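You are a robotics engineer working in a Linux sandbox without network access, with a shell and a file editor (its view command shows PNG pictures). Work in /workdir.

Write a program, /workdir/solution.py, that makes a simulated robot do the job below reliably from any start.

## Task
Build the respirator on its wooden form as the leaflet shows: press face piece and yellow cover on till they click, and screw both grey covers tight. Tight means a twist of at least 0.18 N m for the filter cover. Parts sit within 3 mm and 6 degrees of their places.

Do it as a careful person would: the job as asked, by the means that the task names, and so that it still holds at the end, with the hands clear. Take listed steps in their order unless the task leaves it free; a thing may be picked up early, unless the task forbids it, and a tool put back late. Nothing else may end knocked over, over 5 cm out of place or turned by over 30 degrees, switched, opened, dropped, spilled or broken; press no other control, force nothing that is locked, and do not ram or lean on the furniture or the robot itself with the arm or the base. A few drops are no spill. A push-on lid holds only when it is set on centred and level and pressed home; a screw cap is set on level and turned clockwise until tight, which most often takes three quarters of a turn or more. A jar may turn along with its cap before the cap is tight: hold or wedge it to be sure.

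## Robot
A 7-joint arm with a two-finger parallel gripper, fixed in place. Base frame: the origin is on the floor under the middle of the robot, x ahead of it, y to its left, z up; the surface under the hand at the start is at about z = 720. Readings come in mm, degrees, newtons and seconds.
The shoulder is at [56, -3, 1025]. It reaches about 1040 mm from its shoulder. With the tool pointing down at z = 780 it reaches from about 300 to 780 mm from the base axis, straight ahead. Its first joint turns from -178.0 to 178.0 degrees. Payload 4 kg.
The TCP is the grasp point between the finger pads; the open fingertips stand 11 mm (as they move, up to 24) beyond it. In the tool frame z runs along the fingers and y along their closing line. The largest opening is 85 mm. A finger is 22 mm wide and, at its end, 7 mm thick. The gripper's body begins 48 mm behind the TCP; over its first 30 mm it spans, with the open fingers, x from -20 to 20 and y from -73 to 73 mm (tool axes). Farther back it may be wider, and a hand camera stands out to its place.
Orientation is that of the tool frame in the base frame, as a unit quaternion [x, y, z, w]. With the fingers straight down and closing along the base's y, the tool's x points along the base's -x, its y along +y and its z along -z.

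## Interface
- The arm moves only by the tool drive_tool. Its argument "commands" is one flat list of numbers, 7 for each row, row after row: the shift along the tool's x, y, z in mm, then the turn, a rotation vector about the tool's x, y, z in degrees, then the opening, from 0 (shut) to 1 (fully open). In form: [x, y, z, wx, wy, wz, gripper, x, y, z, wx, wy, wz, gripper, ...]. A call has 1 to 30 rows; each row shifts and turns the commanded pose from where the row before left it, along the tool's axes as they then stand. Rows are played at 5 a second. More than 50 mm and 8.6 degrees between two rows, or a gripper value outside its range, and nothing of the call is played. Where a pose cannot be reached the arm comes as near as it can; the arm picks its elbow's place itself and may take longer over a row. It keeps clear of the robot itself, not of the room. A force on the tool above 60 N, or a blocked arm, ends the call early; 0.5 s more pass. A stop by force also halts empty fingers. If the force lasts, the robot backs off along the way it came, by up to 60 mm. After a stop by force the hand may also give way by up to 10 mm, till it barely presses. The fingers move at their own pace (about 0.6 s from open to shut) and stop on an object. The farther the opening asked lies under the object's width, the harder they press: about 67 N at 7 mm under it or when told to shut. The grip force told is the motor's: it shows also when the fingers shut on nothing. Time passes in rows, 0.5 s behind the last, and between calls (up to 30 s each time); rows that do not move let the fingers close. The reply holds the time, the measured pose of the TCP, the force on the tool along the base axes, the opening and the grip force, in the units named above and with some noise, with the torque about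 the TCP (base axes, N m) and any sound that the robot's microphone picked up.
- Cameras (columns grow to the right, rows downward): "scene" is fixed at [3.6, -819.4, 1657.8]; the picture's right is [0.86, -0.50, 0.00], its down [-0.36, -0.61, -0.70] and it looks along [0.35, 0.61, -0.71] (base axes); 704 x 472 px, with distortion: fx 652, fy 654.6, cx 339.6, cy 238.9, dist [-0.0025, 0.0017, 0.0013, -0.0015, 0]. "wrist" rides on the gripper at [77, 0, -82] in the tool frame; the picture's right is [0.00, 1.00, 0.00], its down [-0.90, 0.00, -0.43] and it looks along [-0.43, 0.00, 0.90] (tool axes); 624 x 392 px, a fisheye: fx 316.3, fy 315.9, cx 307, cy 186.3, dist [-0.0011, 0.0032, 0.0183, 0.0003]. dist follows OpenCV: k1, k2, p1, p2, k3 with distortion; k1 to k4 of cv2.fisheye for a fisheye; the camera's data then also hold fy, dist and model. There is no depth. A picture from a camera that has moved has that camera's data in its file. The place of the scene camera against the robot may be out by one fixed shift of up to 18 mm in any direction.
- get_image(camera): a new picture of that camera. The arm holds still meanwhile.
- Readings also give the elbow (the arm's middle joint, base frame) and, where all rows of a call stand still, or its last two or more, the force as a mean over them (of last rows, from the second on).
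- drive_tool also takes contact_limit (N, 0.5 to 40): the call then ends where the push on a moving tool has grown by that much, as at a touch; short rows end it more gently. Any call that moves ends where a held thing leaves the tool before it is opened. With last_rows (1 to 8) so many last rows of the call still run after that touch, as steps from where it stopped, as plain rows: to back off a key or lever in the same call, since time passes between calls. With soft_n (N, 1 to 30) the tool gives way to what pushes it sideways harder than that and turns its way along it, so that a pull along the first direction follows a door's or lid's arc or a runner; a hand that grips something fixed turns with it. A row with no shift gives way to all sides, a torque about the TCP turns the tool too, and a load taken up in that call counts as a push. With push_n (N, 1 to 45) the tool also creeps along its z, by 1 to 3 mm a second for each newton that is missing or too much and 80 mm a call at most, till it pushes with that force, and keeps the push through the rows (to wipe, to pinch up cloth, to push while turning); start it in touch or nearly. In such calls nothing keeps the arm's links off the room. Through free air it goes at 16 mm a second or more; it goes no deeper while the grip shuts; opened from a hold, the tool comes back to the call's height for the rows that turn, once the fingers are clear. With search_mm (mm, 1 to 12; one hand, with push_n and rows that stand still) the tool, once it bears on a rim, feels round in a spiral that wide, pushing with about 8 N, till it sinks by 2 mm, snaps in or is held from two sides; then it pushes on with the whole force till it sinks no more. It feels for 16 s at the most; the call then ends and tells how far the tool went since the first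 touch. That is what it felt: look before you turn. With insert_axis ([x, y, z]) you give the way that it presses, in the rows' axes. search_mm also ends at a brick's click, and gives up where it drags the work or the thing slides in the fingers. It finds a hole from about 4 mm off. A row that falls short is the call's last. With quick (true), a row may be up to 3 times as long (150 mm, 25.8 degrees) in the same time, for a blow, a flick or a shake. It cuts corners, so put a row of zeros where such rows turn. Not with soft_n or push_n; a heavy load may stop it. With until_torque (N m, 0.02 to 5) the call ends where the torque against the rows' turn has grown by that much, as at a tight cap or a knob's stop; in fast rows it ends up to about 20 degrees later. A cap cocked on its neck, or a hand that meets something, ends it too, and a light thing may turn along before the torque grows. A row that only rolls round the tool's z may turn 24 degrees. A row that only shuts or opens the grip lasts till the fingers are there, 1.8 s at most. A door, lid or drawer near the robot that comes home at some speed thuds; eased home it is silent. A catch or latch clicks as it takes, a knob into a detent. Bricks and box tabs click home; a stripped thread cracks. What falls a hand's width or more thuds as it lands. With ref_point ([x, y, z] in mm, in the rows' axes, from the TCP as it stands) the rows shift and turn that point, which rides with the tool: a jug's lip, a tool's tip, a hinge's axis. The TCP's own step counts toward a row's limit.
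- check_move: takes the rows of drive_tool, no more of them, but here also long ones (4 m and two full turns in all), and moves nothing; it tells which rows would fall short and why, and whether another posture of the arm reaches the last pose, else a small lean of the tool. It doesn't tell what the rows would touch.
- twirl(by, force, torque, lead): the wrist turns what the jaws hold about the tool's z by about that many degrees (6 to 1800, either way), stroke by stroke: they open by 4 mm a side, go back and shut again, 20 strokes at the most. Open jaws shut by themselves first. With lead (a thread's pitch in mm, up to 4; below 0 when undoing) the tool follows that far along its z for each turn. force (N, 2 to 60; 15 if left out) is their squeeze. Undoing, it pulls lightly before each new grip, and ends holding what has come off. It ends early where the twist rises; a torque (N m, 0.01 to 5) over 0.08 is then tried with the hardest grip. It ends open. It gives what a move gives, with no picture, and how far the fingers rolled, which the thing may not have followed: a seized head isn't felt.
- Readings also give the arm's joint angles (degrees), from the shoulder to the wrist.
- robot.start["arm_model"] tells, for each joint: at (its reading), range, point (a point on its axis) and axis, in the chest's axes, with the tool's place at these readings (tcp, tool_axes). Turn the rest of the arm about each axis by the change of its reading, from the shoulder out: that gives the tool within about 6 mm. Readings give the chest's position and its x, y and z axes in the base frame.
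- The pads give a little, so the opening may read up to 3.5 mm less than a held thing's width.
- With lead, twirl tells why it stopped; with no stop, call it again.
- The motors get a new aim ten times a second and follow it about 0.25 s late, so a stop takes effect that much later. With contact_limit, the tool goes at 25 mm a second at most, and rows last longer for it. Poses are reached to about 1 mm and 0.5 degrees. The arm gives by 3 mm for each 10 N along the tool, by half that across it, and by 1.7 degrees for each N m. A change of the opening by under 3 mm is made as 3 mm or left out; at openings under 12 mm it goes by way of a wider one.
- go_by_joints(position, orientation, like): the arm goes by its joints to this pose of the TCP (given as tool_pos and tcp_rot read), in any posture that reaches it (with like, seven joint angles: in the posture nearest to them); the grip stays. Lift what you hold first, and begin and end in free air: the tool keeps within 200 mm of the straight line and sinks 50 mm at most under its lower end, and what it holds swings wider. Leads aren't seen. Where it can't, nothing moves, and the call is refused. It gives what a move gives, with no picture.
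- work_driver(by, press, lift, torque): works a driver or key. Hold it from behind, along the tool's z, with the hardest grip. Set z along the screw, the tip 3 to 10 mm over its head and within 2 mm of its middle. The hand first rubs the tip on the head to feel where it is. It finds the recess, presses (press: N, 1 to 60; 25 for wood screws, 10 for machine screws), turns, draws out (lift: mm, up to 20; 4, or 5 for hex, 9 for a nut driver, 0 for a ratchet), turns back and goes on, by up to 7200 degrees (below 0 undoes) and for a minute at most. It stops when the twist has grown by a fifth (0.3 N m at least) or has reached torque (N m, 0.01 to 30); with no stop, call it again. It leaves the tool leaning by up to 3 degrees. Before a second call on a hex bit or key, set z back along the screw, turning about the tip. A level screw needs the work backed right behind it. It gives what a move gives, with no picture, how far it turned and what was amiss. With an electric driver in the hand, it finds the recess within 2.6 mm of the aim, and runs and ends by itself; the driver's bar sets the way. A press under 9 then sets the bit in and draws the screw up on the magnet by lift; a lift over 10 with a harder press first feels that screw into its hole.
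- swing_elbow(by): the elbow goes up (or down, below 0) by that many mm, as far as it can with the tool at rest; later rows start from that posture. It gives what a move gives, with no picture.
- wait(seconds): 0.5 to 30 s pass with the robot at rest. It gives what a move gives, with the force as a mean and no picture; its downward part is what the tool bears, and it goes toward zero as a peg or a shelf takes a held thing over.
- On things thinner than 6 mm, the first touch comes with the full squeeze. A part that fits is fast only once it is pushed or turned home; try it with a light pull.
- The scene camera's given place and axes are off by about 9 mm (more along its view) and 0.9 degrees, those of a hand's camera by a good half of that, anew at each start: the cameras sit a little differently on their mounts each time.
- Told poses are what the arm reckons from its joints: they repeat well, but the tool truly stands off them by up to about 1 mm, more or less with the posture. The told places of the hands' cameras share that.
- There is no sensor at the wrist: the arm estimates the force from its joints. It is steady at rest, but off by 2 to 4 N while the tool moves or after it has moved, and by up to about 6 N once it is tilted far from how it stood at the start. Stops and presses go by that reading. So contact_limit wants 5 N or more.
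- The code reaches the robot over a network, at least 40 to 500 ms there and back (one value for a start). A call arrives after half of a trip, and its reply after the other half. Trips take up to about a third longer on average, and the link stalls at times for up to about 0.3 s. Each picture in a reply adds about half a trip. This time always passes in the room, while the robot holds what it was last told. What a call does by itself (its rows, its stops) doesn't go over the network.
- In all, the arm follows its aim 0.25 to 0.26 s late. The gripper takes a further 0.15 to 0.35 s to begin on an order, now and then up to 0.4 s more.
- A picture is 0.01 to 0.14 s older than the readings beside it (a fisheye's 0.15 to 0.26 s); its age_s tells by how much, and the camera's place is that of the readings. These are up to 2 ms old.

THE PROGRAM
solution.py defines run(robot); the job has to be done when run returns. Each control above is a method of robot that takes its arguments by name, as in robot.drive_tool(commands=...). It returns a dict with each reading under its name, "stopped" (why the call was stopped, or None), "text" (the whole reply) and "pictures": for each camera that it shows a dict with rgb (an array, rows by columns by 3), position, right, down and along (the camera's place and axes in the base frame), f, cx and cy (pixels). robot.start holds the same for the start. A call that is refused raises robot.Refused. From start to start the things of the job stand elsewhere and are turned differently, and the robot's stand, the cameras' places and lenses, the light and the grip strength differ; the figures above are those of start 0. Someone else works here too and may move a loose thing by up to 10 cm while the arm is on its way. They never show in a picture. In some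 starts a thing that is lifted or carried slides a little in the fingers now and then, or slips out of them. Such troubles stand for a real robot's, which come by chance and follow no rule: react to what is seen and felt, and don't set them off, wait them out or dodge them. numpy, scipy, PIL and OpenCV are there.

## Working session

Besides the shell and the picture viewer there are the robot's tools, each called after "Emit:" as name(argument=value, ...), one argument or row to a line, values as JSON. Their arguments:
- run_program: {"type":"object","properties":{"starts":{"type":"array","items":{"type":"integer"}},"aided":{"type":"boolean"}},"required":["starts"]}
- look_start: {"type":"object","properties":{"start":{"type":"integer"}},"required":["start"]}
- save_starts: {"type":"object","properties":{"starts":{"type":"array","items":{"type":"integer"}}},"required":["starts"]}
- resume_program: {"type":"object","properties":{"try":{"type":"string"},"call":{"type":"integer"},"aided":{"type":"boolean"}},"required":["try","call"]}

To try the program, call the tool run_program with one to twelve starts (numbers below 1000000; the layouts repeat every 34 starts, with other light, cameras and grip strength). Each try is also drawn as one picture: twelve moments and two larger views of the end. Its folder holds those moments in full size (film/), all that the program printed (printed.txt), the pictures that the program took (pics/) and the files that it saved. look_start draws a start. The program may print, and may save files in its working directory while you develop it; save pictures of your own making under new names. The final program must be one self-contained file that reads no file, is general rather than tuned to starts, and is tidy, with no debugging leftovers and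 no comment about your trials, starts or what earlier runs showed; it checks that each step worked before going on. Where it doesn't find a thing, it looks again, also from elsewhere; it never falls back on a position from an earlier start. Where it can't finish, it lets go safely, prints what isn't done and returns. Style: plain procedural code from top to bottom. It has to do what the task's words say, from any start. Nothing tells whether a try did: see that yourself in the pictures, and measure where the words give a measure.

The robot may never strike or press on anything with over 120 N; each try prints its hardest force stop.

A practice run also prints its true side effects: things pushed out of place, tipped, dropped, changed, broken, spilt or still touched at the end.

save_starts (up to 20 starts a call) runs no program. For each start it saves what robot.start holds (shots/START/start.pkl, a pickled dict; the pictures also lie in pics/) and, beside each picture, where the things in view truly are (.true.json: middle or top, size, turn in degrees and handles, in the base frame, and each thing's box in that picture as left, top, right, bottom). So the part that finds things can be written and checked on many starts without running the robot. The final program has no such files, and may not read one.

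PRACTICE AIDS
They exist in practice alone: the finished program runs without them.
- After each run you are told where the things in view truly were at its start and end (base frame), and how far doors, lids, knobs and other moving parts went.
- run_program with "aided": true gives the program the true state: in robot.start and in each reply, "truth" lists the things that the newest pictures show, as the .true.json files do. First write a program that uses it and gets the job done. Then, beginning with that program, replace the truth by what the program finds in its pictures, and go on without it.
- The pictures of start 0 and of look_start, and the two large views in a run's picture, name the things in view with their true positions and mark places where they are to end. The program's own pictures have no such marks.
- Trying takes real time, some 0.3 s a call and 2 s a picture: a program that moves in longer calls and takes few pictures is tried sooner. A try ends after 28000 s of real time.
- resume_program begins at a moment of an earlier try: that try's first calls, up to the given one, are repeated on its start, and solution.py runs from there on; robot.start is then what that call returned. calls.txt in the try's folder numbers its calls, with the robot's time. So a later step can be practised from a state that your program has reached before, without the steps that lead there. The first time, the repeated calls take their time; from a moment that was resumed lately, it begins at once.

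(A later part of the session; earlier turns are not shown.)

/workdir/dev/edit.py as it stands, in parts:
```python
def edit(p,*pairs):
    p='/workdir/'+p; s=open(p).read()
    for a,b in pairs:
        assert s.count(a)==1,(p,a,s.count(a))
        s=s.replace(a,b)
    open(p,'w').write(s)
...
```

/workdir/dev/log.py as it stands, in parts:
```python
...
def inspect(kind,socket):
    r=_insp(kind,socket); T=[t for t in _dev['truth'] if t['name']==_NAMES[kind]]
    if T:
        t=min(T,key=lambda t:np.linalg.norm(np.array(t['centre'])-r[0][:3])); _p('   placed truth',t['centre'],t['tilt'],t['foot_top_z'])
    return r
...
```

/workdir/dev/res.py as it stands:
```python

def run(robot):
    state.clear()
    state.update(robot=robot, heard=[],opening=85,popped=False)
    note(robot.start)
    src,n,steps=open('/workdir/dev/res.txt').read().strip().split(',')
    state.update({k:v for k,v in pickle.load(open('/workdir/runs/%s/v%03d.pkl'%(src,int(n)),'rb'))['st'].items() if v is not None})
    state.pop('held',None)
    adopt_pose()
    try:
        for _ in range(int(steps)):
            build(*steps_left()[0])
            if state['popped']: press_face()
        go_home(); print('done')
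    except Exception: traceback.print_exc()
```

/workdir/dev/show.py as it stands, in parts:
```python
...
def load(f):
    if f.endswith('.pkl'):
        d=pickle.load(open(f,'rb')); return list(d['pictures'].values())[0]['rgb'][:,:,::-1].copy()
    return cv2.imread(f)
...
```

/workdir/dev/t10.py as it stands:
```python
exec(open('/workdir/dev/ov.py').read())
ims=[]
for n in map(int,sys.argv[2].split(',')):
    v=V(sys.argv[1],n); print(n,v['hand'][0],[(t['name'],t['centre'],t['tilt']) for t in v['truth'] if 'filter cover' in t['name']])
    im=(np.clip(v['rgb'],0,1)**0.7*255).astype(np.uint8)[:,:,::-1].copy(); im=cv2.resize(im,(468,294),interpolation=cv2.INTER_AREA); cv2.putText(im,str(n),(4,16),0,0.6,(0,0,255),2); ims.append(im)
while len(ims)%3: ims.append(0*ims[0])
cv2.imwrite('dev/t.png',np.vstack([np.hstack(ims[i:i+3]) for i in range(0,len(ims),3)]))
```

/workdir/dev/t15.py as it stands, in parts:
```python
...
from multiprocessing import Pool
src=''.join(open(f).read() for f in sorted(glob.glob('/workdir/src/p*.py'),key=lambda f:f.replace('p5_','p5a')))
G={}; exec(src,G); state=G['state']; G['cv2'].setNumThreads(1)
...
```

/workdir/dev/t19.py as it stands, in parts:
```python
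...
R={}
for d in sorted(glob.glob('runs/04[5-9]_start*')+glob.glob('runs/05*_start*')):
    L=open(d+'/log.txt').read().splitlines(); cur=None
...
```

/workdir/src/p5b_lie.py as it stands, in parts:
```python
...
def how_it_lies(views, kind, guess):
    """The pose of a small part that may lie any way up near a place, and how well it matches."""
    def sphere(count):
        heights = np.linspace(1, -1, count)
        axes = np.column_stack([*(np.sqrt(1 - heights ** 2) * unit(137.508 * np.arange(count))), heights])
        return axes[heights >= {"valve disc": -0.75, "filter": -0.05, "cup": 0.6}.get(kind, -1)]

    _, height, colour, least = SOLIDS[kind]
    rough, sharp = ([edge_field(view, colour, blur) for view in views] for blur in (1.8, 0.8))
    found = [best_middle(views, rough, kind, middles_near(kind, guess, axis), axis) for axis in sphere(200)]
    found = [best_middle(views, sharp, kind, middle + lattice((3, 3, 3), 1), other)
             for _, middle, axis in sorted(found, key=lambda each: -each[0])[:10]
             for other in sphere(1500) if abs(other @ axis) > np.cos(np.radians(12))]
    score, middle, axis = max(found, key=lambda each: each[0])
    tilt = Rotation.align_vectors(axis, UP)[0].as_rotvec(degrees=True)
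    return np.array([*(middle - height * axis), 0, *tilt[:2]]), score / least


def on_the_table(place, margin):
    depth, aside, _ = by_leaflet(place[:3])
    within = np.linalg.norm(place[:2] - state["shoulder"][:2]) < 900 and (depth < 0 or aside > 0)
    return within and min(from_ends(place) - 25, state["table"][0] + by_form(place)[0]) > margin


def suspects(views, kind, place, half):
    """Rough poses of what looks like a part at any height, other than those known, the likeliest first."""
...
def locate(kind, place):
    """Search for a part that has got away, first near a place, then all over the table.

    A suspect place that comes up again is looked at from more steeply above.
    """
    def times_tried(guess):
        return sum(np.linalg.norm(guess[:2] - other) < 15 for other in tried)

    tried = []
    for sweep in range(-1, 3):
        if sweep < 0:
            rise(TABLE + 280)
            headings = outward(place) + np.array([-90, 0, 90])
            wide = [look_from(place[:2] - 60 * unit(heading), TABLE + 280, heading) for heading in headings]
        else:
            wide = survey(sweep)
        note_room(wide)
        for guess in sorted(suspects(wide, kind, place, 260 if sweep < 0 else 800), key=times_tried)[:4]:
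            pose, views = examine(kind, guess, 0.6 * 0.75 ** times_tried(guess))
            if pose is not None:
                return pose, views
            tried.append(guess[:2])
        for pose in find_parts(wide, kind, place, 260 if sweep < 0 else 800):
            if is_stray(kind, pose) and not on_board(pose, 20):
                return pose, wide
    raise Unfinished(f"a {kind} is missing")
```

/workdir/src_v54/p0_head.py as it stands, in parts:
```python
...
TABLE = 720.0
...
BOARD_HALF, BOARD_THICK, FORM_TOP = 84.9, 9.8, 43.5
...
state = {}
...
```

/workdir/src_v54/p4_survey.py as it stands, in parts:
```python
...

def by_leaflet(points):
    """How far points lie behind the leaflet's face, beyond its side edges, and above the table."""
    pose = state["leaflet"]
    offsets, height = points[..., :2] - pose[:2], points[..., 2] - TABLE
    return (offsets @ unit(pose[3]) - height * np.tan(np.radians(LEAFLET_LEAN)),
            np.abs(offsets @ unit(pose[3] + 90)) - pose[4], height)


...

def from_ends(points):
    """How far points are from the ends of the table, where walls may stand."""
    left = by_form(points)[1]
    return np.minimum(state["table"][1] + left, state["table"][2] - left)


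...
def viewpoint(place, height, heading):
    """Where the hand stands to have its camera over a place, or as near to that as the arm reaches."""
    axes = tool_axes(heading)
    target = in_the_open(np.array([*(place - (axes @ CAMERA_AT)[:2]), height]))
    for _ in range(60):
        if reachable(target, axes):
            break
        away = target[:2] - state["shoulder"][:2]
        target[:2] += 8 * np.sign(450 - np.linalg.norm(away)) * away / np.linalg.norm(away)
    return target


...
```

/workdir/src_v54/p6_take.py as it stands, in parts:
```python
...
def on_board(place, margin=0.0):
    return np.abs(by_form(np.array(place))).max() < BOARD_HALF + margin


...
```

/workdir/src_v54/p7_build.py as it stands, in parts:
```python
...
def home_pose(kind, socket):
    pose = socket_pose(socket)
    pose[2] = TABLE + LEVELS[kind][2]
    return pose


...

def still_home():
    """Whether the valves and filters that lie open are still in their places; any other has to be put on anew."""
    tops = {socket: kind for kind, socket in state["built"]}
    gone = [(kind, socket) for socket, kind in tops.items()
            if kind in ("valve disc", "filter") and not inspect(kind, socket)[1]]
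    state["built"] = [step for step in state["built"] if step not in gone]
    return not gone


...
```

```bash
cd /workdir && dev/L runs/056_start141/log.txt | awk '$1>120' | head -32; echo; dev/L runs/056_start144/log.txt | tail -16; echo;  dev/L runs/056_start146/log.txt | tail -12; grep -E "suspects|how_it" runs/056_start146/log.txt | tail -8 | cut -c1-250
```

```text
 140.3 EXAMINE valve disc 24 guess [433.8 347.9 736. ] got (([435.3, 347.6, 745. ]), 'tilt 7') truth ([434.0, 348.0, 729.0], 180)
 140.3 plan_righting [valve disc,[434.4 348.1 736. 0. 3.6 5.6],arr,[]] -> [[436.3 345.8 768. ],287.54,-5,0.08,30,7]
 156.1 grip [valve disc,[434.4 348.1 736. 0. 3.6 5.6],[436.3 345.8 768. ],287.54,7] RAISES Setback('the fingers did not shut on the valve disc')
 156.1 width valve disc 0.0 23.7
 188.5 EXAMINE valve disc 31 guess [434. 348.1 736. ] got (([433.8, 348.3, 744. ]), 'tilt 3') truth ([434.0, 348.0, 729.0], 180)
 188.5 plan_righting [valve disc,[434.2 348. 735. 0. -2. -2.2],arr,[[[436.3 345.8 768. ],287.54]]] -> [[433.6 348.4 767.1],227.51,0,-0.00,30,7]
 202.9 grip [valve disc,[434.2 348. 735. 0. -2. -2.2],[433.6 348.4 767.1],227.51,7] RAISES Setback('the fingers did not shut on the valve disc')
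 202.9 width valve disc 0.0 23.0
 233.6 EXAMINE valve disc 38 guess [433.6 348.1 736. ] got (([434.9, 348.5, 744. ]), 'tilt 5') truth ([434.0, 348.0, 729.0], 180)
 233.6 plan_righting [valve disc,[434.4 347.8 735. 0. -4.1 3.1],arr,[[[436.3 345.8 768. ],287.54],[[433.6 348.4 767.1],227.51]]] -> [[435.9 350.2 767.1],242.52,5,-0.05,30,7]
 248.7 grip [valve disc,[434.4 347.8 735. 0. -4.1 3.1],[435.9 350.2 767.1],242.52,7] RAISES Setback('the fingers did not shut on the valve disc')
 248.7 width valve disc 0.0 22.7
 278.7 EXAMINE valve disc 45 guess [433. 347.5 736. ] got (([435.5, 347.2, 745. ]), 'tilt 7') truth ([434.0, 348.0, 729.0], 180)
 278.7 plan_righting [valve disc,[434.6 347.7 736. 0. 3.6 5.6],arr,[[[436.3 345.8 768. ],287.54],[[433.6 348.4 767.1],227.51],[[435.9 350.2 767.1],242.52]]] -> [[436.5 345.4 768. ],107.54,5,-0.08,30,7
 290.8 grip [valve disc,[434.6 347.7 736. 0. 3.6 5.6],[436.5 345.4 768. ],107.54,7] RAISES Setback('the fingers did not shut on the valve disc')
 290.8 width valve disc 0.0 20.8
 318.6 EXAMINE valve disc 52 guess [433.8 347.3 736. ] got (([435.3, 347. , 745. ]), 'tilt 7') truth ([434.0, 348.0, 729.0], 180)
 318.6 plan_righting [valve disc,[434.4 347.5 736. 0. 3.6 5.6],arr,[[[436.3 345.8 768. ],287.54],[[433.6 348.4 767.1],227.51],[[435.9 350.2 767.1],242.52],[[436.5 345.4 768. ],107.54]]] -> [[437.2 347
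 332.6 grip [valve disc,[434.4 347.5 736. 0. 3.6 5.6],[437.2 347.4 768. ],207.54,7] RAISES Setback('the fingers did not shut on the valve disc')
 332.6 width valve disc 0.0 23.3
 363.2 EXAMINE valve disc 59 guess [434.7 347.2 736. ] got (([433.5, 348.4, 744. ]), 'tilt 3') truth ([434.0, 348.0, 729.0], 180)
 363.2 plan_righting [valve disc,[433.9 348.1 735. 0. -2. -2.2],arr,[[[436.3 345.8 768. ],287.54],[[433.6 348.4 767.1],227.51],[[435.9 350.2 767.1],242.52],[[436.5 345.4 768. ],107.54],[[437.2 347.4 7
 378.9 grip [valve disc,[433.9 348.1 735. 0. -2. -2.2],[433.3 348.5 767.1],267.51,7] RAISES Setback('the fingers did not shut on the valve disc')
 378.9 width valve disc 0.0 22.2
 409.1 EXAMINE valve disc 66 guess [433.1 348.2 736. ] got (([434.6, 347.9, 745. ]), 'tilt 7') truth ([434.0, 348.0, 729.0], 180)
 409.1 plan_righting [valve disc,[433.7 348.4 736. 0. 3.6 5.6],arr,[[[436.3 345.8 768. ],287.54],[[433.6 348.4 767.1],227.51],[[435.9 350.2 767.1],242.52],[[436.5 345.4 768. ],107.54],[[437.2 347.4 76
 422.0 grip [valve disc,[433.7 348.4 736. 0. 3.6 5.6],[435. 346. 768.],87.54,7] RAISES Setback('the fingers did not shut on the valve disc')
 422.0 width valve disc 0.0 22.4
 450.5 EXAMINE valve disc 73 guess [435.2 349. 736. ] got (([434.7, 347.7, 745. ]), 'tilt 7') truth ([434.0, 348.0, 729.0], 180)
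 450.5 plan_righting [valve disc,[433.8 348.2 736. 0. 3.6 5.6],arr,[[[436.3 345.8 768. ],287.54],[[433.6 348.4 767.1],227.51],[[435.9 350.2 767.1],242.52],[[436.5 345.4 768. ],107.54],[[437.2 347.4 76
 463.0 grip [valve disc,[433.8 348.2 736. 0. 3.6 5.6],[435.2 347.4 768.1],67.54,7] RAISES Setback('the fingers did not shut on the valve disc')
 463.0 width valve disc 0.0 23.5

 485.4 touch valve disc -47.8
 488.7 set_down [-55.00] -> [407.7 391.9 720. 74.3 0. 0. ]
 519.6 EXAMINE valve disc 66 guess [403.9 390.7 724. ] got (([403.9, 389.7, 730.7]), 'tilt 0') truth ([405.0, 390.0, 729.0], 0)
 519.6 recover [valve disc] -> [403.9 389.7 720. 0. 0. 0. ]
 540.3 inspect [valve disc,0] -> [[507.1 287.6 780.5 45.1 -0.3 1.2],True]
 540.3 placed truth [508.0, 288.0, 788.0] 0 [779.0, 797.0]
 553.6 width valve disc 6.5 40.8
 560.5 check_hold [{}] -> 1.06
 566.4 probe valve disc 0.00 0.30 [-0.1 -0.1] [1.6, 0.4, 0.5]
 567.9 lower [valve disc,1] -> True
 576.2 inspect [valve disc,1] -> [[569. 225.8 780.7 45.6 -1.1 0.9],True]
 576.2 placed truth [570.0, 226.0, 788.0] 0 [779.0, 797.0]
 593.0 width valve disc 6.5 40.1
 599.7 DROPPED valve disc f 0.7
 698.6 recover [valve disc] RAISES Unfinished('a valve disc is missing')
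 698.6 build [valve disc,2] RAISES Unfinished('a valve disc is missing')

1159.8 twirl [900] -> 711.00
1163.1 reply [534.1 260.2 811. ] F [-1.0, -0.7, -2.6] Tz 0.61 w 59.0 | | None []
1164.3 reply [534.1 260.2 811. ] F [-1.1, -0.8, -2.6] Tz 0.82 w 59.0 | | None []
1166.1 reply [534.1 260.1 811. ] F [-1.0, -0.2, -2.3] Tz 0.42 w 74.2 | | None []
1167.0 screw [1] -> True
1173.3 inspect [grey cover,1] -> [[534.5 259.9 785.2 44.9 0.7 -0.4],True]
1173.3 placed truth [534.0, 260.0, 796.0] 0 [784.0, 808.0]
1187.9 width yellow cover 38.2 62.7
1194.3 DROPPED yellow cover f 0.7
1195.7 reply [487.1 248.8 851.7] F [-1.3, -2.1, 0.3] Tz 0.07 w 57.6 | | thud []
1282.2 recover [yellow cover] RAISES Unfinished('a yellow cover is missing')
1282.2 build [yellow cover,2] RAISES Unfinished('a yellow cover is missing')
 794.1 suspects [[{},{},{}],filter,[657.1 40.1 799.5],260] -> [[647.1 55.1 724. 0. 0. 0. ],[779.6 180.1 748. 0. 0. 0. ]]
 805.8 how_it_lies [[{},{},{}],filter,[647.1 55.1 724. 0. 0. 0. ]] -> [[647.1 56.1 721. 0. 0. 0. ],1.53]
 915.6 suspects [[{},{},{}],filter,[603.6 180.4 855.8],260] -> [[616.1 185.4 724. 0. 0. 0. ],[451.1 342.9 748. 0. 0. 0. ],[428.6 362.9 712. 0. 0. 0. ]]
 927.3 how_it_lies [[{},{},{}],filter,[616.1 185.4 724. 0. 0. 0. ]] -> [[615.1 185.4 721. 0. 0. 0. ],1.57]
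1211.2 suspects [[{},{},{}],yellow cover,[487.1 248.8 851.7],260] -> []
1232.5 suspects [[{},{},{},{},{},{},{}],yellow cover,[487.1 248.8 851.7],800] -> []
1257.2 suspects [[{},{},{},{},{},{},{}],yellow cover,[487.1 248.8 851.7],800] -> []
1282.2 suspects [[{},{},{},{},{},{},{}],yellow cover,[487.1 248.8 851.7],800] -> []
```

```bash
cd /workdir && ls runs/056_start146/v*.pkl | tail -1; python3 - <<'E'
import pickle,glob
fs=sorted(glob.glob('runs/056_start146/v*.pkl'))[-26:]
for f in fs:
    d=pickle.load(open(f,'rb')); print(f[-7:-4],[ (t['centre'],t['tilt']) for t in d['truth'] if t['name']=='outlet cover'],end='; ')
E
ls runs/056_start146/film
```

```text
runs/056_start146/v206.pkl
181 [([698.0, 182.0, 731.0], 0)]; 182 [([698.0, 182.0, 731.0], 0)]; 183 [([109.0, 141.0, 57.0], 180)]; 184 [([109.0, 141.0, 57.0], 180)]; 185 [([109.0, 141.0, 57.0], 180)]; 186 [([109.0, 141.0, 57.0], 180)]; 187 [([109.0, 141.0, 57.0], 180)]; 188 [([109.0, 141.0, 57.0], 180)]; 189 [([109.0, 141.0, 57.0], 180)]; 190 [([109.0, 141.0, 57.0], 180)]; 191 [([109.0, 141.0, 57.0], 180)]; 192 [([109.0, 141.0, 57.0], 180)]; 193 [([109.0, 141.0, 57.0], 180)]; 194 [([109.0, 141.0, 57.0], 180)]; 195 [([109.0, 141.0, 57.0], 180)]; 196 [([109.0, 141.0, 57.0], 180)]; 197 [([109.0, 141.0, 57.0], 180)]; 198 [([109.0, 141.0, 57.0], 180)]; 199 [([109.0, 141.0, 57.0], 180)]; 200 []; 201 [([109.0, 141.0, 57.0], 180)]; 202 [([109.0, 141.0, 57.0], 180)]; 203 [([109.0, 141.0, 57.0], 180)]; 204 [([109.0, 141.0, 57.0], 180)]; 205 [([109.0, 141.0, 57.0], 180)]; 206 [([109.0, 141.0, 57.0], 180)]; 00_0s.png
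01_39s.png
02_87s.png
03_127s.png
04_181s.png
05_279s.png
06_392s.png
07_606s.png
08_712s.png
09_833s.png
10_1061s.png
11_1290s.png
```

View /workdir/runs/056_start146/film.png

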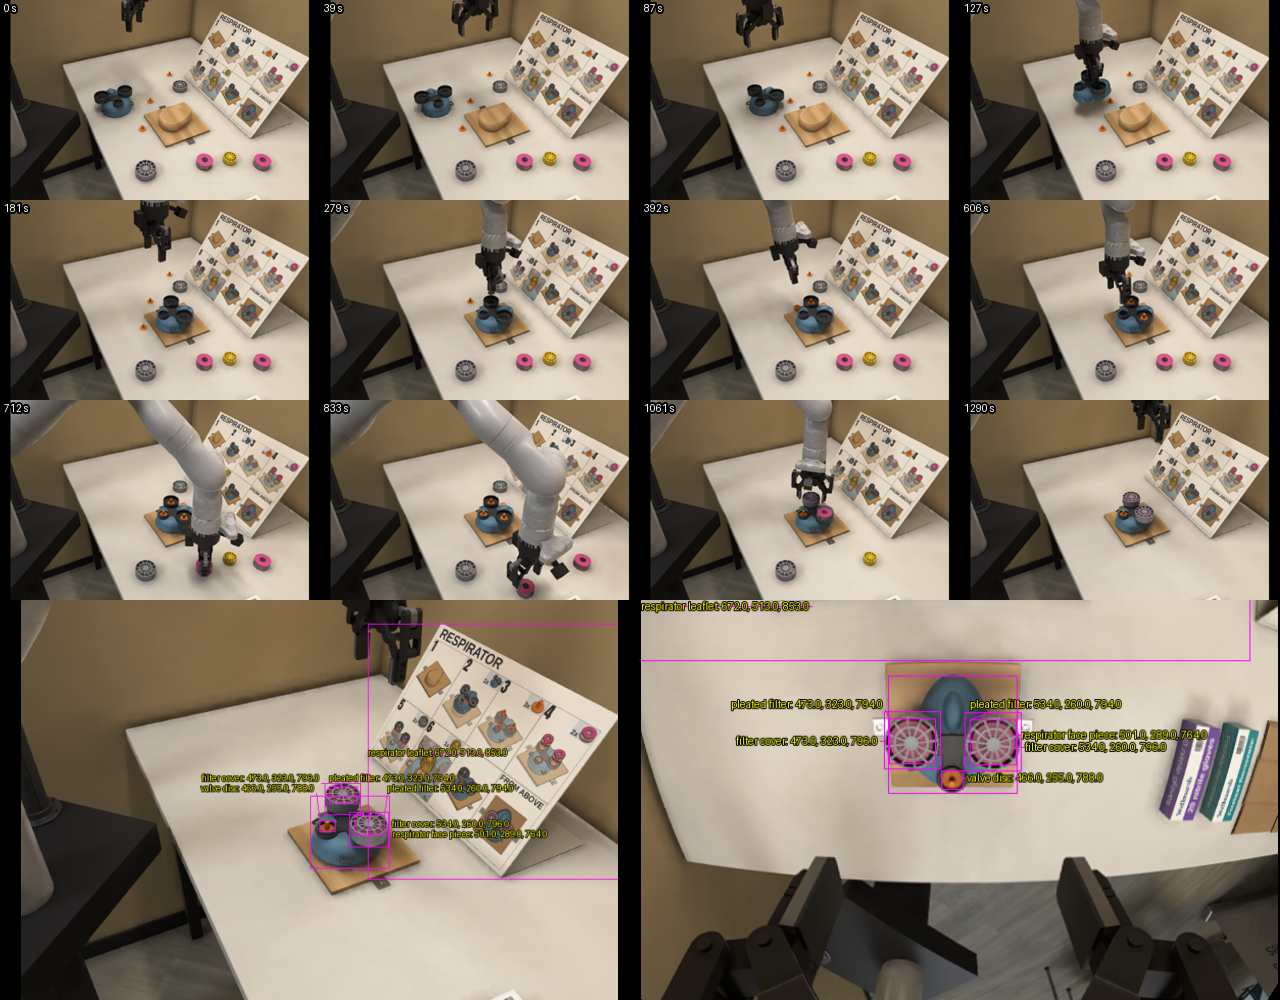

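```bash
cd /workdir && python3 dev/t14.py "valve disc" > dev/a.txt; cp dev/t14_valv.pkl dev/t14_old.pkl; python3 dev/t14.py "valve disc" '"valve disc": -0.75, ' '' > dev/b.txt; python3 - <<'E'
import pickle,numpy as np
A=pickle.load(open('dev/t14_old.pkl','rb')); B=pickle.load(open('dev/t14_valv.pkl','rb'))
for a,b in zip(A,B):
    if abs(a[5]-b[5])>8 or a[4]==180 or abs(a[1]-b[1])>0.05: print(a[0],'truth tilt',a[4],'off %.0f'%a[2],'| old m %.2f tilt %.0f z %.0f'%(a[1],a[5],a[6]),'| new m %.2f tilt %.0f z %.0f'%(b[1],b[5],b[6]))
print(len(A))
E
```

```text
020_start12/e087.pkl truth tilt 0 off 0 | old m 1.82 tilt 0 z 725 | new m 1.95 tilt 180 z 720
020_start12/e093.pkl truth tilt 0 off 28 | old m 0.54 tilt 138 z 761 | new m 0.55 tilt 152 z 760
027_start16/e050.pkl truth tilt 0 off 2 | old m 1.83 tilt 0 z 725 | new m 2.04 tilt 177 z 720
027_start19/e089.pkl truth tilt 0 off 23 | old m 0.87 tilt 136 z 774 | new m 1.49 tilt 163 z 778
027_start19/e098.pkl truth tilt 132 off 5 | old m 1.57 tilt 138 z 792 | new m 1.63 tilt 138 z 792
027_start19/e116.pkl truth tilt 132 off 5 | old m 1.51 tilt 134 z 793 | new m 1.56 tilt 134 z 793
033_start17/e015.pkl truth tilt 0 off 21 | old m 1.73 tilt 3 z 725 | new m 1.74 tilt 177 z 721
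033_start17/e024.pkl truth tilt 0 off 2 | old m 1.83 tilt 0 z 725 | new m 1.83 tilt 180 z 721
034_start19/e003.pkl truth tilt 132 off 5 | old m 1.66 tilt 132 z 793 | new m 1.72 tilt 138 z 793
035_start1/e049.pkl truth tilt 0 off 0 | old m 1.62 tilt 0 z 799 | new m 1.76 tilt 177 z 793
035_start1/e055.pkl truth tilt 0 off 1 | old m 1.79 tilt 0 z 725 | new m 1.85 tilt 180 z 721
035_start2/e029.pkl truth tilt 0 off 1 | old m 1.85 tilt 0 z 725 | new m 1.93 tilt 180 z 721
035_start2/e042.pkl truth tilt 0 off 1 | old m 1.88 tilt 0 z 725 | new m 2.07 tilt 177 z 719
035_start3/e038.pkl truth tilt 0 off 2 | old m 1.89 tilt 0 z 725 | new m 1.92 tilt 180 z 721
036_start36/e038.pkl truth tilt 0 off 5 | old m 0.45 tilt 0 z 725 | new m 0.50 tilt 166 z 723
038_start36/e015.pkl truth tilt 0 off 2 | old m 1.89 tilt 0 z 725 | new m 1.89 tilt 180 z 721
047_start103/e029.pkl truth tilt 0 off 1 | old m 1.54 tilt 0 z 726 | new m 1.64 tilt 180 z 721
047_start107/e034.pkl truth tilt 0 off 2 | old m 1.83 tilt 0 z 785 | new m 1.84 tilt 173 z 779
047_start107/e041.pkl truth tilt 0 off 22 | old m 0.86 tilt 137 z 775 | new m 1.12 tilt 148 z 777
047_start107/e045.pkl truth tilt 0 off 0 | old m 1.63 tilt 0 z 725 | new m 1.68 tilt 180 z 721
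054_start136/e050.pkl truth tilt 0 off 1 | old m 1.80 tilt 0 z 725 | new m 1.99 tilt 177 z 720
054_start138/e034.pkl truth tilt 108 off 5 | old m 0.77 tilt 108 z 732 | new m 0.84 tilt 165 z 720
054_start140/e057.pkl truth tilt 0 off 2 | old m 1.72 tilt 0 z 725 | new m 1.77 tilt 180 z 721
055_start138/e018.pkl truth tilt 0 off 1 | old m 1.79 tilt 0 z 725 | new m 1.84 tilt 180 z 721
056_start141/e024.pkl truth tilt 180 off 0 | old m 1.48 tilt 7 z 740 | new m 2.03 tilt 180 z 734
056_start141/e031.pkl truth tilt 180 off 0 | old m 1.47 tilt 3 z 739 | new m 2.06 tilt 180 z 734
056_start141/e038.pkl truth tilt 180 off 0 | old m 1.50 tilt 5 z 739 | new m 2.09 tilt 180 z 734
056_start141/e045.pkl truth tilt 180 off 1 | old m 1.52 tilt 7 z 740 | new m 2.05 tilt 180 z 734
056_start141/e052.pkl truth tilt 180 off 1 | old m 1.49 tilt 7 z 740 | new m 2.04 tilt 180 z 733
056_start141/e059.pkl truth tilt 180 off 1 | old m 1.49 tilt 3 z 739 | new m 2.12 tilt 180 z 734
056_start141/e066.pkl truth tilt 180 off 1 | old m 1.51 tilt 7 z 740 | new m 2.14 tilt 180 z 734
056_start141/e073.pkl truth tilt 180 off 2 | old m 1.48 tilt 7 z 740 | new m 2.06 tilt 180 z 734
056_start141/e080.pkl truth tilt 180 off 2 | old m 1.50 tilt 5 z 739 | new m 2.09 tilt 180 z 734
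056_start141/e087.pkl truth tilt 180 off 1 | old m 1.50 tilt 7 z 740 | new m 2.11 tilt 180 z 734
056_start142/e024.pkl truth tilt 0 off 2 | old m 1.91 tilt 0 z 725 | new m 2.14 tilt 180 z 720
056_start143/e061.pkl truth tilt 22 off 4 | old m 1.81 tilt 18 z 729 | new m 1.90 tilt 159 z 723
056_start145/e024.pkl truth tilt 0 off 2 | old m 1.77 tilt 0 z 725 | new m 1.98 tilt 180 z 720
056_start145/e062.pkl truth tilt 0 off 1 | old m 1.83 tilt 0 z 725 | new m 1.84 tilt 177 z 721
056_start145/e078.pkl truth tilt 0 off 2 | old m 1.87 tilt 0 z 725 | new m 2.02 tilt 180 z 720
056_start145/e085.pkl truth tilt 0 off 1 | old m 1.90 tilt 0 z 725 | new m 1.94 tilt 180 z 721
056_start146/e033.pkl truth tilt 0 off 0 | old m 1.92 tilt 0 z 725 | new m 2.11 tilt 180 z 719
056_start146/e054.pkl truth tilt 0 off 1 | old m 1.98 tilt 0 z 725 | new m 2.01 tilt 180 z 721
161
```

```bash
cd /workdir && grep -E "suspects|found" runs/056_start144/log.txt | tail -8 | cut -c1-200; python3 - <<'E'
import pickle,glob
fs=sorted(glob.glob('runs/056_start144/v*.pkl'))[-26:-20]
for f in fs:
    d=pickle.load(open(f,'rb')); print(f[-7:-4],[ (t['centre'],t['tilt']) for t in d['truth'] if t['name']=='valve disc'])
E
grep -E " (599|60[0-9])\.[0-9] s" runs/056_start144/calls.txt;  grep -E " (10[0-9]|11[0-9]|12[0-9])\.[0-9] s" runs/056_start141/calls.txt | head -30; grep DROPPED runs/056_start141/log.txt
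```

```text
 618.6 suspects [[{},{},{}],valve disc,[498.8 246. 855.4],260] -> []
 618.6    found valve disc [78, 79, 80] truth [[508.0, 288.0], [570.0, 226.0], [501.0, 278.0]]
 643.0 suspects [[{},{},{},{},{},{},{}],valve disc,[498.8 246. 855.4],800] -> []
 643.0    found valve disc [81, 82, 83, 84, 85, 86, 87] truth [[508.0, 288.0], [570.0, 226.0], [501.0, 278.0]]
 670.8 suspects [[{},{},{},{},{},{},{}],valve disc,[498.8 246. 855.4],800] -> []
 670.8    found valve disc [88, 89, 90, 91, 92, 93, 94] truth [[508.0, 288.0], [570.0, 226.0], [501.0, 278.0]]
 698.6 suspects [[{},{},{},{},{},{},{}],valve disc,[498.8 246. 855.4],800] -> []
 698.6    found valve disc [95, 96, 97, 98, 99, 100, 101] truth [[508.0, 288.0], [570.0, 226.0], [501.0, 278.0]]
076 [([508.0, 288.0, 788.0], 0), ([570.0, 226.0, 788.0], 0), ([442.0, 506.0, 729.0], 0)]
077 [([508.0, 288.0, 788.0], 0), ([570.0, 226.0, 788.0], 0), ([442.0, 506.0, 729.0], 0)]
078 [([508.0, 288.0, 788.0], 0), ([570.0, 226.0, 788.0], 0), ([501.0, 278.0, 796.0], 38)]
079 [([508.0, 288.0, 788.0], 0), ([570.0, 226.0, 788.0], 0), ([501.0, 278.0, 796.0], 38)]
080 [([508.0, 288.0, 788.0], 0), ([570.0, 226.0, 788.0], 0), ([501.0, 278.0, 796.0], 38)]
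081 [([508.0, 288.0, 788.0], 0), ([570.0, 226.0, 788.0], 0), ([501.0, 278.0, 796.0], 38)]
342 599.7 s drive_tool
343 601.2 s drive_tool
344 602.4 s drive_tool
345 603.4 s drive_tool
346 604.3 s drive_tool
347 605.9 s drive_tool
348 607.2 s drive_tool
64 100.6 s drive_tool
65 101.8 s drive_tool
66 101.9 s get_image
67 102.8 s drive_tool
68 105.0 s drive_tool
69 107.1 s drive_tool
70 108.5 s drive_tool
71 109.8 s drive_tool
72 111.3 s drive_tool
73 112.3 s drive_tool
74 113.7 s drive_tool
75 114.7 s drive_tool
76 115.5 s drive_tool
77 116.4 s drive_tool
78 117.8 s drive_tool
79 119.0 s drive_tool
80 122.2 s drive_tool
81 122.3 s get_image
82 125.6 s drive_tool
83 125.8 s get_image
84 129.1 s drive_tool
85 129.2 s get_image
 112.3 DROPPED valve disc f 0.2
```

```bash
cd /workdir && python3 - <<'E'
import sys; sys.path.insert(0,'dev')
from edit import edit
edit('src/p5b_lie.py',
('''    score, middle, axis = max(found, key=lambda each: each[0])
''','''    score, middle, axis = max(found, key=lambda each: each[0])
    gap = middle[2] - height - TABLE - BOARD_THICK * on_board(middle)
    if kind == "valve disc" and axis[2] > 0.95 and abs(gap - 16) < 4:  # a level disc in the air stands on its stem
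        middle, axis = middle - 6 * axis, -axis
'''),
('''    A suspect place that comes up again is looked at from more steeply above.
''','''    A suspect place that comes up again is looked at from more steeply above. Last of all the
    part is looked for on top of its twins that are built in.
'''),
('''        for guess in sorted(suspects(wide, kind, place, 260 if sweep < 0 else 800), key=times_tried)[:4]:
''','''        guesses = sorted(suspects(wide, kind, place, 260 if sweep < 0 else 800), key=times_tried)[:4]
        if sweep == 2:
            guesses += [home_pose(*step) + [0, 0, 33, 0, 0, 0] for step in uppermost() if step[0] == kind]
        for guess in guesses:
'''))
edit('src/p7_build.py',
('''def still_home():
    """Whether the valves and filters that lie open are still in their places; any other has to be put on anew."""
    tops = {socket: kind for kind, socket in state["built"]}
    gone = [(kind, socket) for socket, kind in tops.items()
            if kind in ("valve disc", "filter") and not inspect(kind, socket)[1]]
''','''def uppermost():
    """The steps done whose parts lie on top in their places."""
    return list({socket: (kind, socket) for kind, socket in state["built"]}.values())


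def still_home():
    """Whether the valves and filters that lie open are still in their places; any other has to be put on anew."""
    gone = [step for step in uppermost() if step[0] in ("valve disc", "filter") and not inspect(*step)[1]]
'''))
E
python3 - <<'E'
from scipy.spatial.transform import Rotation
import numpy as np
print(Rotation.align_vectors([0,0,-1.],[0,0,1.])[0].as_rotvec(degrees=True), Rotation.align_vectors([0.01,0,-1.],[0,0,1.])[0].as_rotvec(degrees=True))
E
grep -n "def pose_axes" -A12 src/p3_fit.py; echo "056_start141,21,1" > dev/res.txt; dev/build.sh dev/log.py dev/res.py; python3 - <<'E'
import pickle
for n in (19,20,21,22):
    d=pickle.load(open('/workdir/runs/056_start141/v%03d.pkl'%n,'rb')); print(n,d['st']['built'],{k:len(v) for k,v in d['st']['parts'].items()},d['hand'][0])
E
```

```text
[  0. 180.   0.] [  0.        179.4270613   0.       ]
3:def pose_axes(pose):
4-    return rotation([pose[4], pose[5], 0]) @ rotation([0, 0, pose[3]])
5-
6-
7-def as_pose(foot, axes):
8-    tilt = Rotation.align_vectors(axes[:, 2], UP)[0]
9-    return np.array([*foot, bearing(tilt.inv().apply(axes[:, 0])), *tilt.as_rotvec(degrees=True)[:2]])
10-
11-
12-def outline(kind, eye):
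13-    """Points on the edges of a thing and their outward normals, for an eye in its own frame."""
14-    points, normals = [], []
15-    if kind == "board":
19 [('face piece', None)] {'face piece': 0, 'valve disc': 3, 'filter': 2, 'grey cover': 2, 'yellow cover': 1} [450.9 268.6 783.4]
20 [('face piece', None)] {'face piece': 0, 'valve disc': 3, 'filter': 2, 'grey cover': 2, 'yellow cover': 1} [449.5 350.5 999.9]
21 [('face piece', None)] {'face piece': 0, 'valve disc': 3, 'filter': 2, 'grey cover': 2, 'yellow cover': 1} [447.7 326.5 999.6]
22 [('face piece', None)] {'face piece': 0, 'valve disc': 3, 'filter': 2, 'grey cover': 2, 'yellow cover': 1} [ 471.9  324.2 1000.2]
```

Emit:
resume_program(
  try="056_start141",
  call=78,
  aided=true,
)

```text
start 141: the program ran to its end; ended at 131 s after 11 calls; force stops 0; side effects: rp valve1 is still touched; picture: runs/057_start141/film.png
truly, at the start (base frame, mm): valve disc middle [361.0, 566.0, 729.0], turned -174.0 degrees; valve disc middle [680.0, 391.0, 729.0], turned -93.0 degrees; valve disc middle [452.0, 270.0, 729.0], turned -41.0 degrees; pleated filter middle [729.0, 236.0, 731.0], turned -18.0 degrees; pleated filter middle [652.0, 318.0, 731.0], turned -175.0 degrees; respirator face piece middle [251.0, 500.0, 751.0], turned -34.0 degrees; filter cover middle [365.0, 299.0, 732.0], turned 65.0 degrees; filter cover middle [552.0, 264.0, 732.0], turned -20.0 degrees; outlet cover middle [585.0, 530.0, 731.0], turned -75.0 degrees
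truly, at the end (base frame, mm): valve disc middle [361.0, 566.0, 729.0], turned -174.0 degrees; valve disc middle [679.0, 391.0, 729.0], turned -93.0 degrees; valve disc middle [434.0, 348.0, 729.0], turned 120.0 degrees; pleated filter middle [729.0, 236.0, 731.0], turned -18.0 degrees; pleated filter middle [652.0, 318.0, 731.0], turned -175.0 degrees; respirator face piece middle [501.0, 430.0, 764.0], turned -45.0 degrees; filter cover middle [365.0, 299.0, 732.0], turned 65.0 degrees; filter cover middle [552.0, 264.0, 732.0], turned -20.0 degrees; outlet cover middle [585.0, 530.0, 731.0], turned -75.0 degrees; respirator leaflet middle [758.0, 619.0, 853.0], turned -46.0 degrees; glove pack middle [735.0, 127.0, 739.0], turned 44.0 degrees; thermometer box middle [806.0, 57.0, 740.0], turned 46.0 degrees
Traceback (most recent call last):
  File "solution.py", line 1681, in run
    build(*steps_left()[0])
    ~~~~~^^^^^^^^^^^^^^^^^^
  File "solution.py", line 1600, in g
    try: r=f(*a,**k)
           ~^^^^^^^^
  File "solution.py", line 1543, in build
    take(kind, pose)
    ~~~~^^^^^^^^^^^^
  File "solution.py", line 1185, in take
    pose = set_down(upright_lean())
  File "solution.py", line 1600, in g
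    try: r=f(*a,**k)
           ~^^^^^^^^
  File "solution.py", line 1155, in set_down
    place, heading = free_spot(lean)
                     ~~~~~~~~~^^^^^^
  File "solution.py", line 1600, in g
    try: r=f(*a,**k)
           ~^^^^^^^^
  File "solution.py", line 1137, in free_spot
    room, columns = state["room"], np.array(known_columns())
                    ~~~~~^^^^^^^^
KeyError: 'room'
```

```bash
cd /workdir && grep " parts " runs/05[3-6]*/log.txt | grep -v "{'face piece': 1, 'valve disc': 3, 'filter': 2, 'grey cover': 2, 'yellow cover': 1}" | cut -c1-200; grep " parts " runs/04[0-9]*/log.txt | grep -v "{'face piece': 1, 'valve disc': 3, 'filter': 2, 'grey cover': 2, 'yellow cover': 1}" | cut -c1-200;  python3 - <<'E'
import pickle
d=pickle.load(open('/workdir/runs/056_start141/v013.pkl','rb')); print(d['st']['parts']['valve disc'], d['st']['leaflet'],d['st']['table'])
E
python3 dev/t10.py 056_start141 5,6,7,8,9,10,11,12
```

```text
runs/056_start141/log.txt:  47.5 parts {'face piece': 1, 'valve disc': 4, 'filter': 2, 'grey cover': 2, 'yellow cover': 1} [267.  628.4 567.8]
runs/056_start143/log.txt:  57.8 parts {'face piece': 1, 'valve disc': 4, 'filter': 2, 'grey cover': 2, 'yellow cover': 1} [267.6 536.4 568. ]
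[array([679.13403652, 391.2374168 , 720.        ,   0.        ,
         0.        ,   0.        ]), array([450.12821394, 270.31748825, 720.        ,   0.        ,
         0.        ,   0.        ]), array([361.09887178, 565.95056241, 720.        ,   0.        ,
         0.        ,   0.        ]), array([769.51357427, 812.27555209, 720.        ,   0.        ,
         0.        ,   0.        ])] [684.84701543 550.24203415 720.          44.         225.42538481] [266.95498429 628.3554492  567.81155695]
5 [518.8 421.6 869.9] [('filter cover', [365.0, 299.0, 732.0], 0), ('filter cover', [552.0, 264.0, 732.0], 0)]
6 [ 671.2  193.1 1019.9] [('filter cover', [365.0, 299.0, 732.0], 0), ('filter cover', [552.0, 264.0, 732.0], 0)]
7 [ 638.4  266.9 1020.2] [('filter cover', [365.0, 299.0, 732.0], 0), ('filter cover', [552.0, 264.0, 732.0], 0)]
8 [ 574.2  329.6 1020.3] [('filter cover', [365.0, 299.0, 732.0], 0), ('filter cover', [552.0, 264.0, 732.0], 0)]
9 [ 399.9  504.5 1019.6] [('filter cover', [365.0, 299.0, 732.0], 0), ('filter cover', [552.0, 264.0, 732.0], 0)]
10 [ 336.6  567.9 1019.6] [('filter cover', [365.0, 299.0, 732.0], 0), ('filter cover', [552.0, 264.0, 732.0], 0)]
11 [ 264.7  608.8 1020. ] [('filter cover', [365.0, 299.0, 732.0], 0), ('filter cover', [552.0, 264.0, 732.0], 0)]
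12 [ 518.3  447.6 1019.6] [('filter cover', [365.0, 299.0, 732.0], 0), ('filter cover', [552.0, 264.0, 732.0], 0)]
```

View /workdir/dev/t.png

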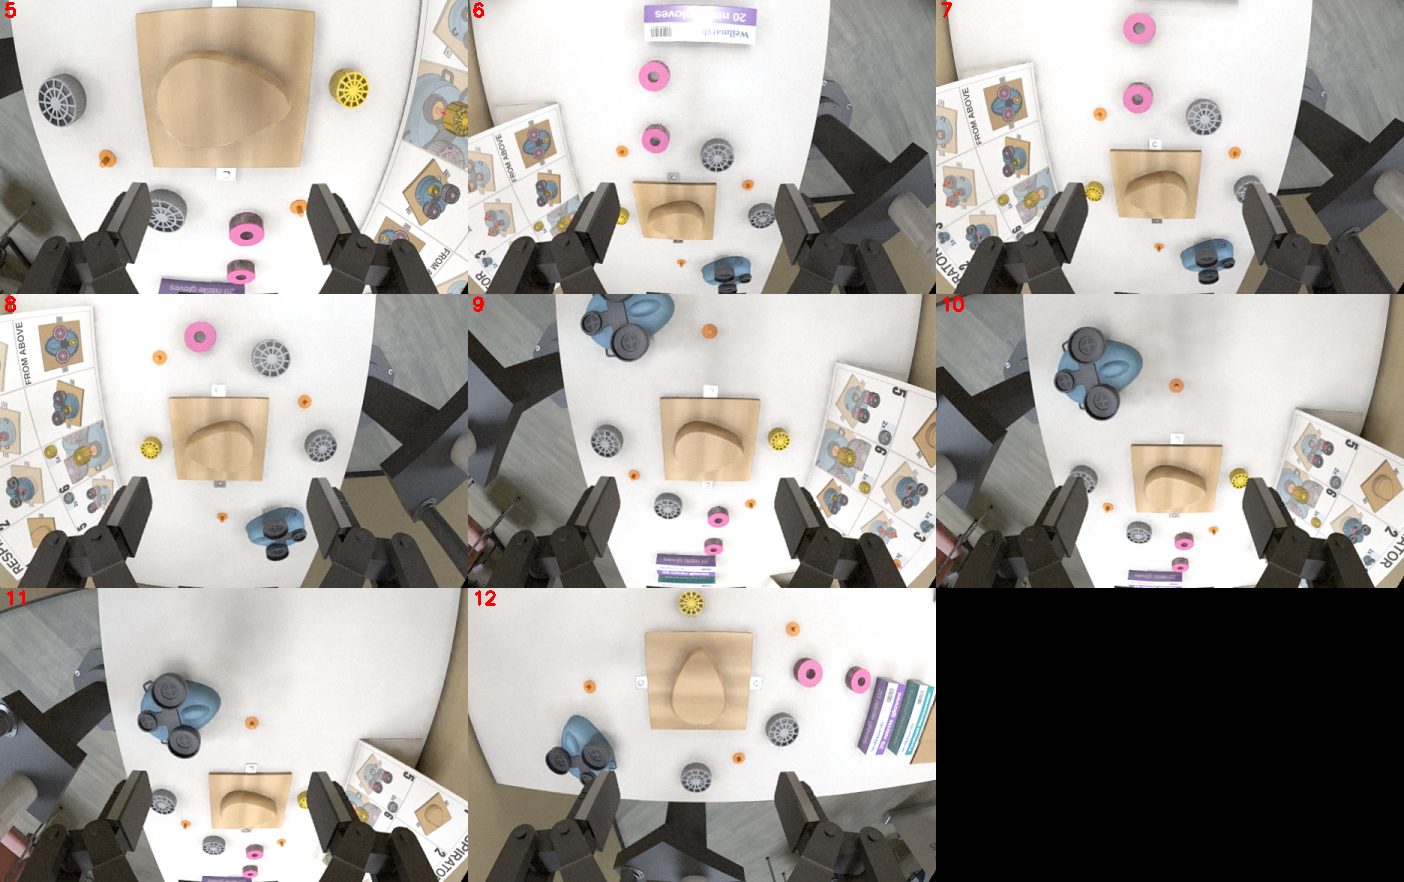

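```bash
cd /workdir && cat > dev/t21.py <<'E'
import glob,pickle,numpy as np
src=''.join(open(f).read() for f in sorted(glob.glob('/workdir/src/p*.py'),key=lambda f:f.replace('p5_','p5a')))
G={}; exec(src,G); state=G['state']; rows=[]
for d in sorted(glob.glob('runs/04[4-9]_*')+glob.glob('runs/05*')):
    for f in sorted(glob.glob(d+'/v0[12]*.pkl')):
        st=pickle.load(open(f,'rb'))['st']
        if st.get('parts') and st.get('table') is not None and not st['built']: break
    else: continue
    state.update(st)
    for k,ps in st['parts'].items():
        for p in ps:
            depth,aside,_=G['by_leaflet'](p[:3])
            rows.append((d[5:],k,np.linalg.norm(p[:2]-st['shoulder'][:2]),max(-depth,aside),G['from_ends'](p)-25,st['table'][0]+G['by_form'](p)[0],G['on_the_table'](p,10)))
print(len(rows),[r for r in rows if not r[6]])
ok=[r for r in rows if r[6]]
print('reach max %.0f'%max(r[2] for r in ok),'leaflet min %.0f'%min(r[3] for r in ok),'ends min %.0f'%min(r[4] for r in ok),'front min %.0f'%min(r[5] for r in ok))
print(sorted({round(r[2]) for r in ok})[-12:])
E
python3 dev/t21.py; cat src/p4_survey.py
```

```text
450 [('056_start141', 'valve disc', np.float64(1078.593319891253), np.float64(-95.74858012422263), np.float64(462.2270904499007), np.float64(725.568773716635), np.False_), ('056_start143', 'valve disc', np.float64(959.2658685563532), np.float64(-84.22452751910444), np.float64(391.7727180831323), np.float64(707.7755323977867), np.False_)]
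reach max 839 leaflet min 24 ends min 155 front min 44
[755, 756, 759, 763, 764, 765, 775, 806, 807, 832, 834, 839]
# ---------------------------------------------------------------- getting to know the table

def by_leaflet(points):
    """How far points lie behind the leaflet's face, beyond its side edges, and above the table."""
    pose = state["leaflet"]
    offsets, height = points[..., :2] - pose[:2], points[..., 2] - TABLE
    return (offsets @ unit(pose[3]) - height * np.tan(np.radians(LEAFLET_LEAN)),
            np.abs(offsets @ unit(pose[3] + 90)) - pose[4], height)


def by_form(points):
    """How far points lie ahead and to the left of the form."""
    return [(points[..., :2] - state["form"][:2]) @ unit(state["form"][3] + turn) for turn in (0, 90)]


def from_ends(points):
    """How far points are from the ends of the table, where walls may stand."""
    left = by_form(points)[1]
    return np.minimum(state["table"][1] + left, state["table"][2] - left)


def in_the_open(place):
    """The nearest place at which the upright hand is free to turn without touching the leaflet or a wall."""
    if "table" in state:
        inward = -np.sign(by_form(place)[1]) * np.array([*unit(state["form"][3] + 90), 0])
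        place = place + max(125 - from_ends(place), 0) * inward
    if state["leaflet"] is not None:
        place = place - max(by_leaflet(place + 80 * UP)[0] + 135, 0) * np.array([*unit(state["leaflet"][3]), 0])
    return place


def viewpoint(place, height, heading):
    """Where the hand stands to have its camera over a place, or as near to that as the arm reaches."""
    axes = tool_axes(heading)
    target = in_the_open(np.array([*(place - (axes @ CAMERA_AT)[:2]), height]))
    for _ in range(60):
        if reachable(target, axes):
            break
        away = target[:2] - state["shoulder"][:2]
        target[:2] += 8 * np.sign(450 - np.linalg.norm(away)) * away / np.linalg.norm(away)
    return target


def look_from(place, height, heading):
    move(viewpoint(place, height, heading), heading, 0, rest=1)
    return look()


def find_form(start):
    """Rough pose of the form: from the first pictures, else from a sweep over the table."""
    score, form = max((spot_form(make_view(picture)) for picture in start["pictures"].values()), key=lambda f: f[0])
    directions = [20, 45, -10, -35]
    for _ in range(len(directions) + 1):
        place = form[:2] if score > 0.55 else state["shoulder"][:2] + 480 * unit(directions.pop(0))
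        heading = outward(place)
        if "unwound" not in state:
            state["unwound"] = True
            unwind(np.array([*(state["shoulder"][:2] - 430 * unit(heading)), TABLE + 300]))
        score, form = spot_form(look_from(place - 70 * unit(heading), TABLE + 290, heading))
        if score > 0.7 and np.linalg.norm(form[:2] - place) < 120:
            return form
        if score <= 0.55:
            score, form = spot_form(look("scene"))
        if score <= 0.55 and not directions:
            break
    raise Unfinished("the wooden form was not found")


def calibrate(form):
    """Look at the form from several sides, for its pose and the camera's mounting error; give the pictures."""
    views = []
    for turn, height, aside in ((0, 250, 0), (-90, 150, 0), (0, 120, -100), (0, 120, 100), (90, 150, 0)):
        heading = outward(form) + turn
        place = form[:2] - 0.25 * (height + 80) * unit(heading) + aside * unit(heading + 90)
        views.append(look_from(place, TABLE + height, heading))
    form, _ = fit(views[:1], "board", form, on_table(True), reach=16)
    form, _ = fit(views, "board", form, on_table(True), reach=24, with_mount=True)
    form, quality = fit(views, "board", form, on_table(True), reach=4, with_mount=True)
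    if quality < 0.6:
        raise Unfinished("the wooden form was not seen clearly")
    ways = [form + [0, 0, 0, turn, 0, 0] for turn in range(0, 360, 90)]
    matches = [sum(find_edges(view, "form", way, 1, 1)["weight"].sum() for view in views) for way in ways]
    state["form"] = ways[np.argmax(matches)]
    return views


def sight_lines(view, pixels):
    place, axes = camera_pose(view)
    lens = np.array([[view["f"], 0, view["cx"]], [0, view["fy"], view["cy"]], [0, 0, 1]])
    flat = cv2.fisheye.undistortPoints(np.array(pixels).reshape(-1, 1, 2), lens, np.array(view["dist"]))[:, 0]
    ways = np.column_stack([flat, np.ones(len(flat))]) @ axes.T
    return place, ways / np.linalg.norm(ways, axis=1, keepdims=True)


def triangulate(one, other):
    """The points in space of the marks that two wrist pictures have in common."""
    marks = [cv2.SIFT_create(contrastThreshold=0.02).detectAndCompute(
        np.clip(230 * view["tone"].mean(axis=2), 0, 255).astype(np.uint8), open_part(view).astype(np.uint8))
        for view in (one, other)]
    pairs = [best for best, second in cv2.BFMatcher().knnMatch(marks[0][1], marks[1][1], k=2)
             if best.distance < 0.8 * second.distance]
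    if not pairs:
        return np.zeros((0, 3))
    start, ways = sight_lines(one, [marks[0][0][pair.queryIdx].pt for pair in pairs])
    end, other_ways = sight_lines(other, [marks[1][0][pair.trainIdx].pt for pair in pairs])
    normals = np.cross(ways, other_ways)
    sines = np.linalg.norm(normals, axis=1) + 1e-9
    depths = (np.cross(end - start, other_ways) * normals).sum(axis=1) / sines ** 2
    meet = (np.abs(normals @ (end - start)) < 1.5 * sines) & (depths > 100) & (sines > 0.07)
    return (start + depths[:, None] * ways)[meet]


def find_leaflet(rows):
    """The middle of the leaflet's lower edge, the way that it leans, and its half width."""
    points = np.concatenate([triangulate(*pair) for row in rows for pair in zip(row, row[1:])])
    points = points[(points[:, 2] > TABLE + 30) & (points[:, 2] < TABLE + LEAFLET_TALL)]
    face, pose = points[:0], None
    for turn in range(360):
        feet = points[:, :2] @ unit(turn) - (points[:, 2] - TABLE) * np.tan(np.radians(LEAFLET_LEAN))
        together = np.abs(feet - feet[:, None]) < 4
        if len(feet) and together.sum(axis=1).max() > len(face):
            chosen = together[together.sum(axis=1).argmax()]
            face, pose = points[chosen], np.array([*(feet[chosen].mean() * unit(turn)), TABLE, turn])
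    if len(face) < 25:
        return None
    right, left = np.sort(face[:, :2] @ unit(pose[3] + 90))[[1, -2]]
    pose[:2] = beside(pose, 0, (left + right) / 2)
    return np.array([*pose, max(LEAFLET_WIDE - (left - right) / 2, (left - right) / 2 + 5)])
```

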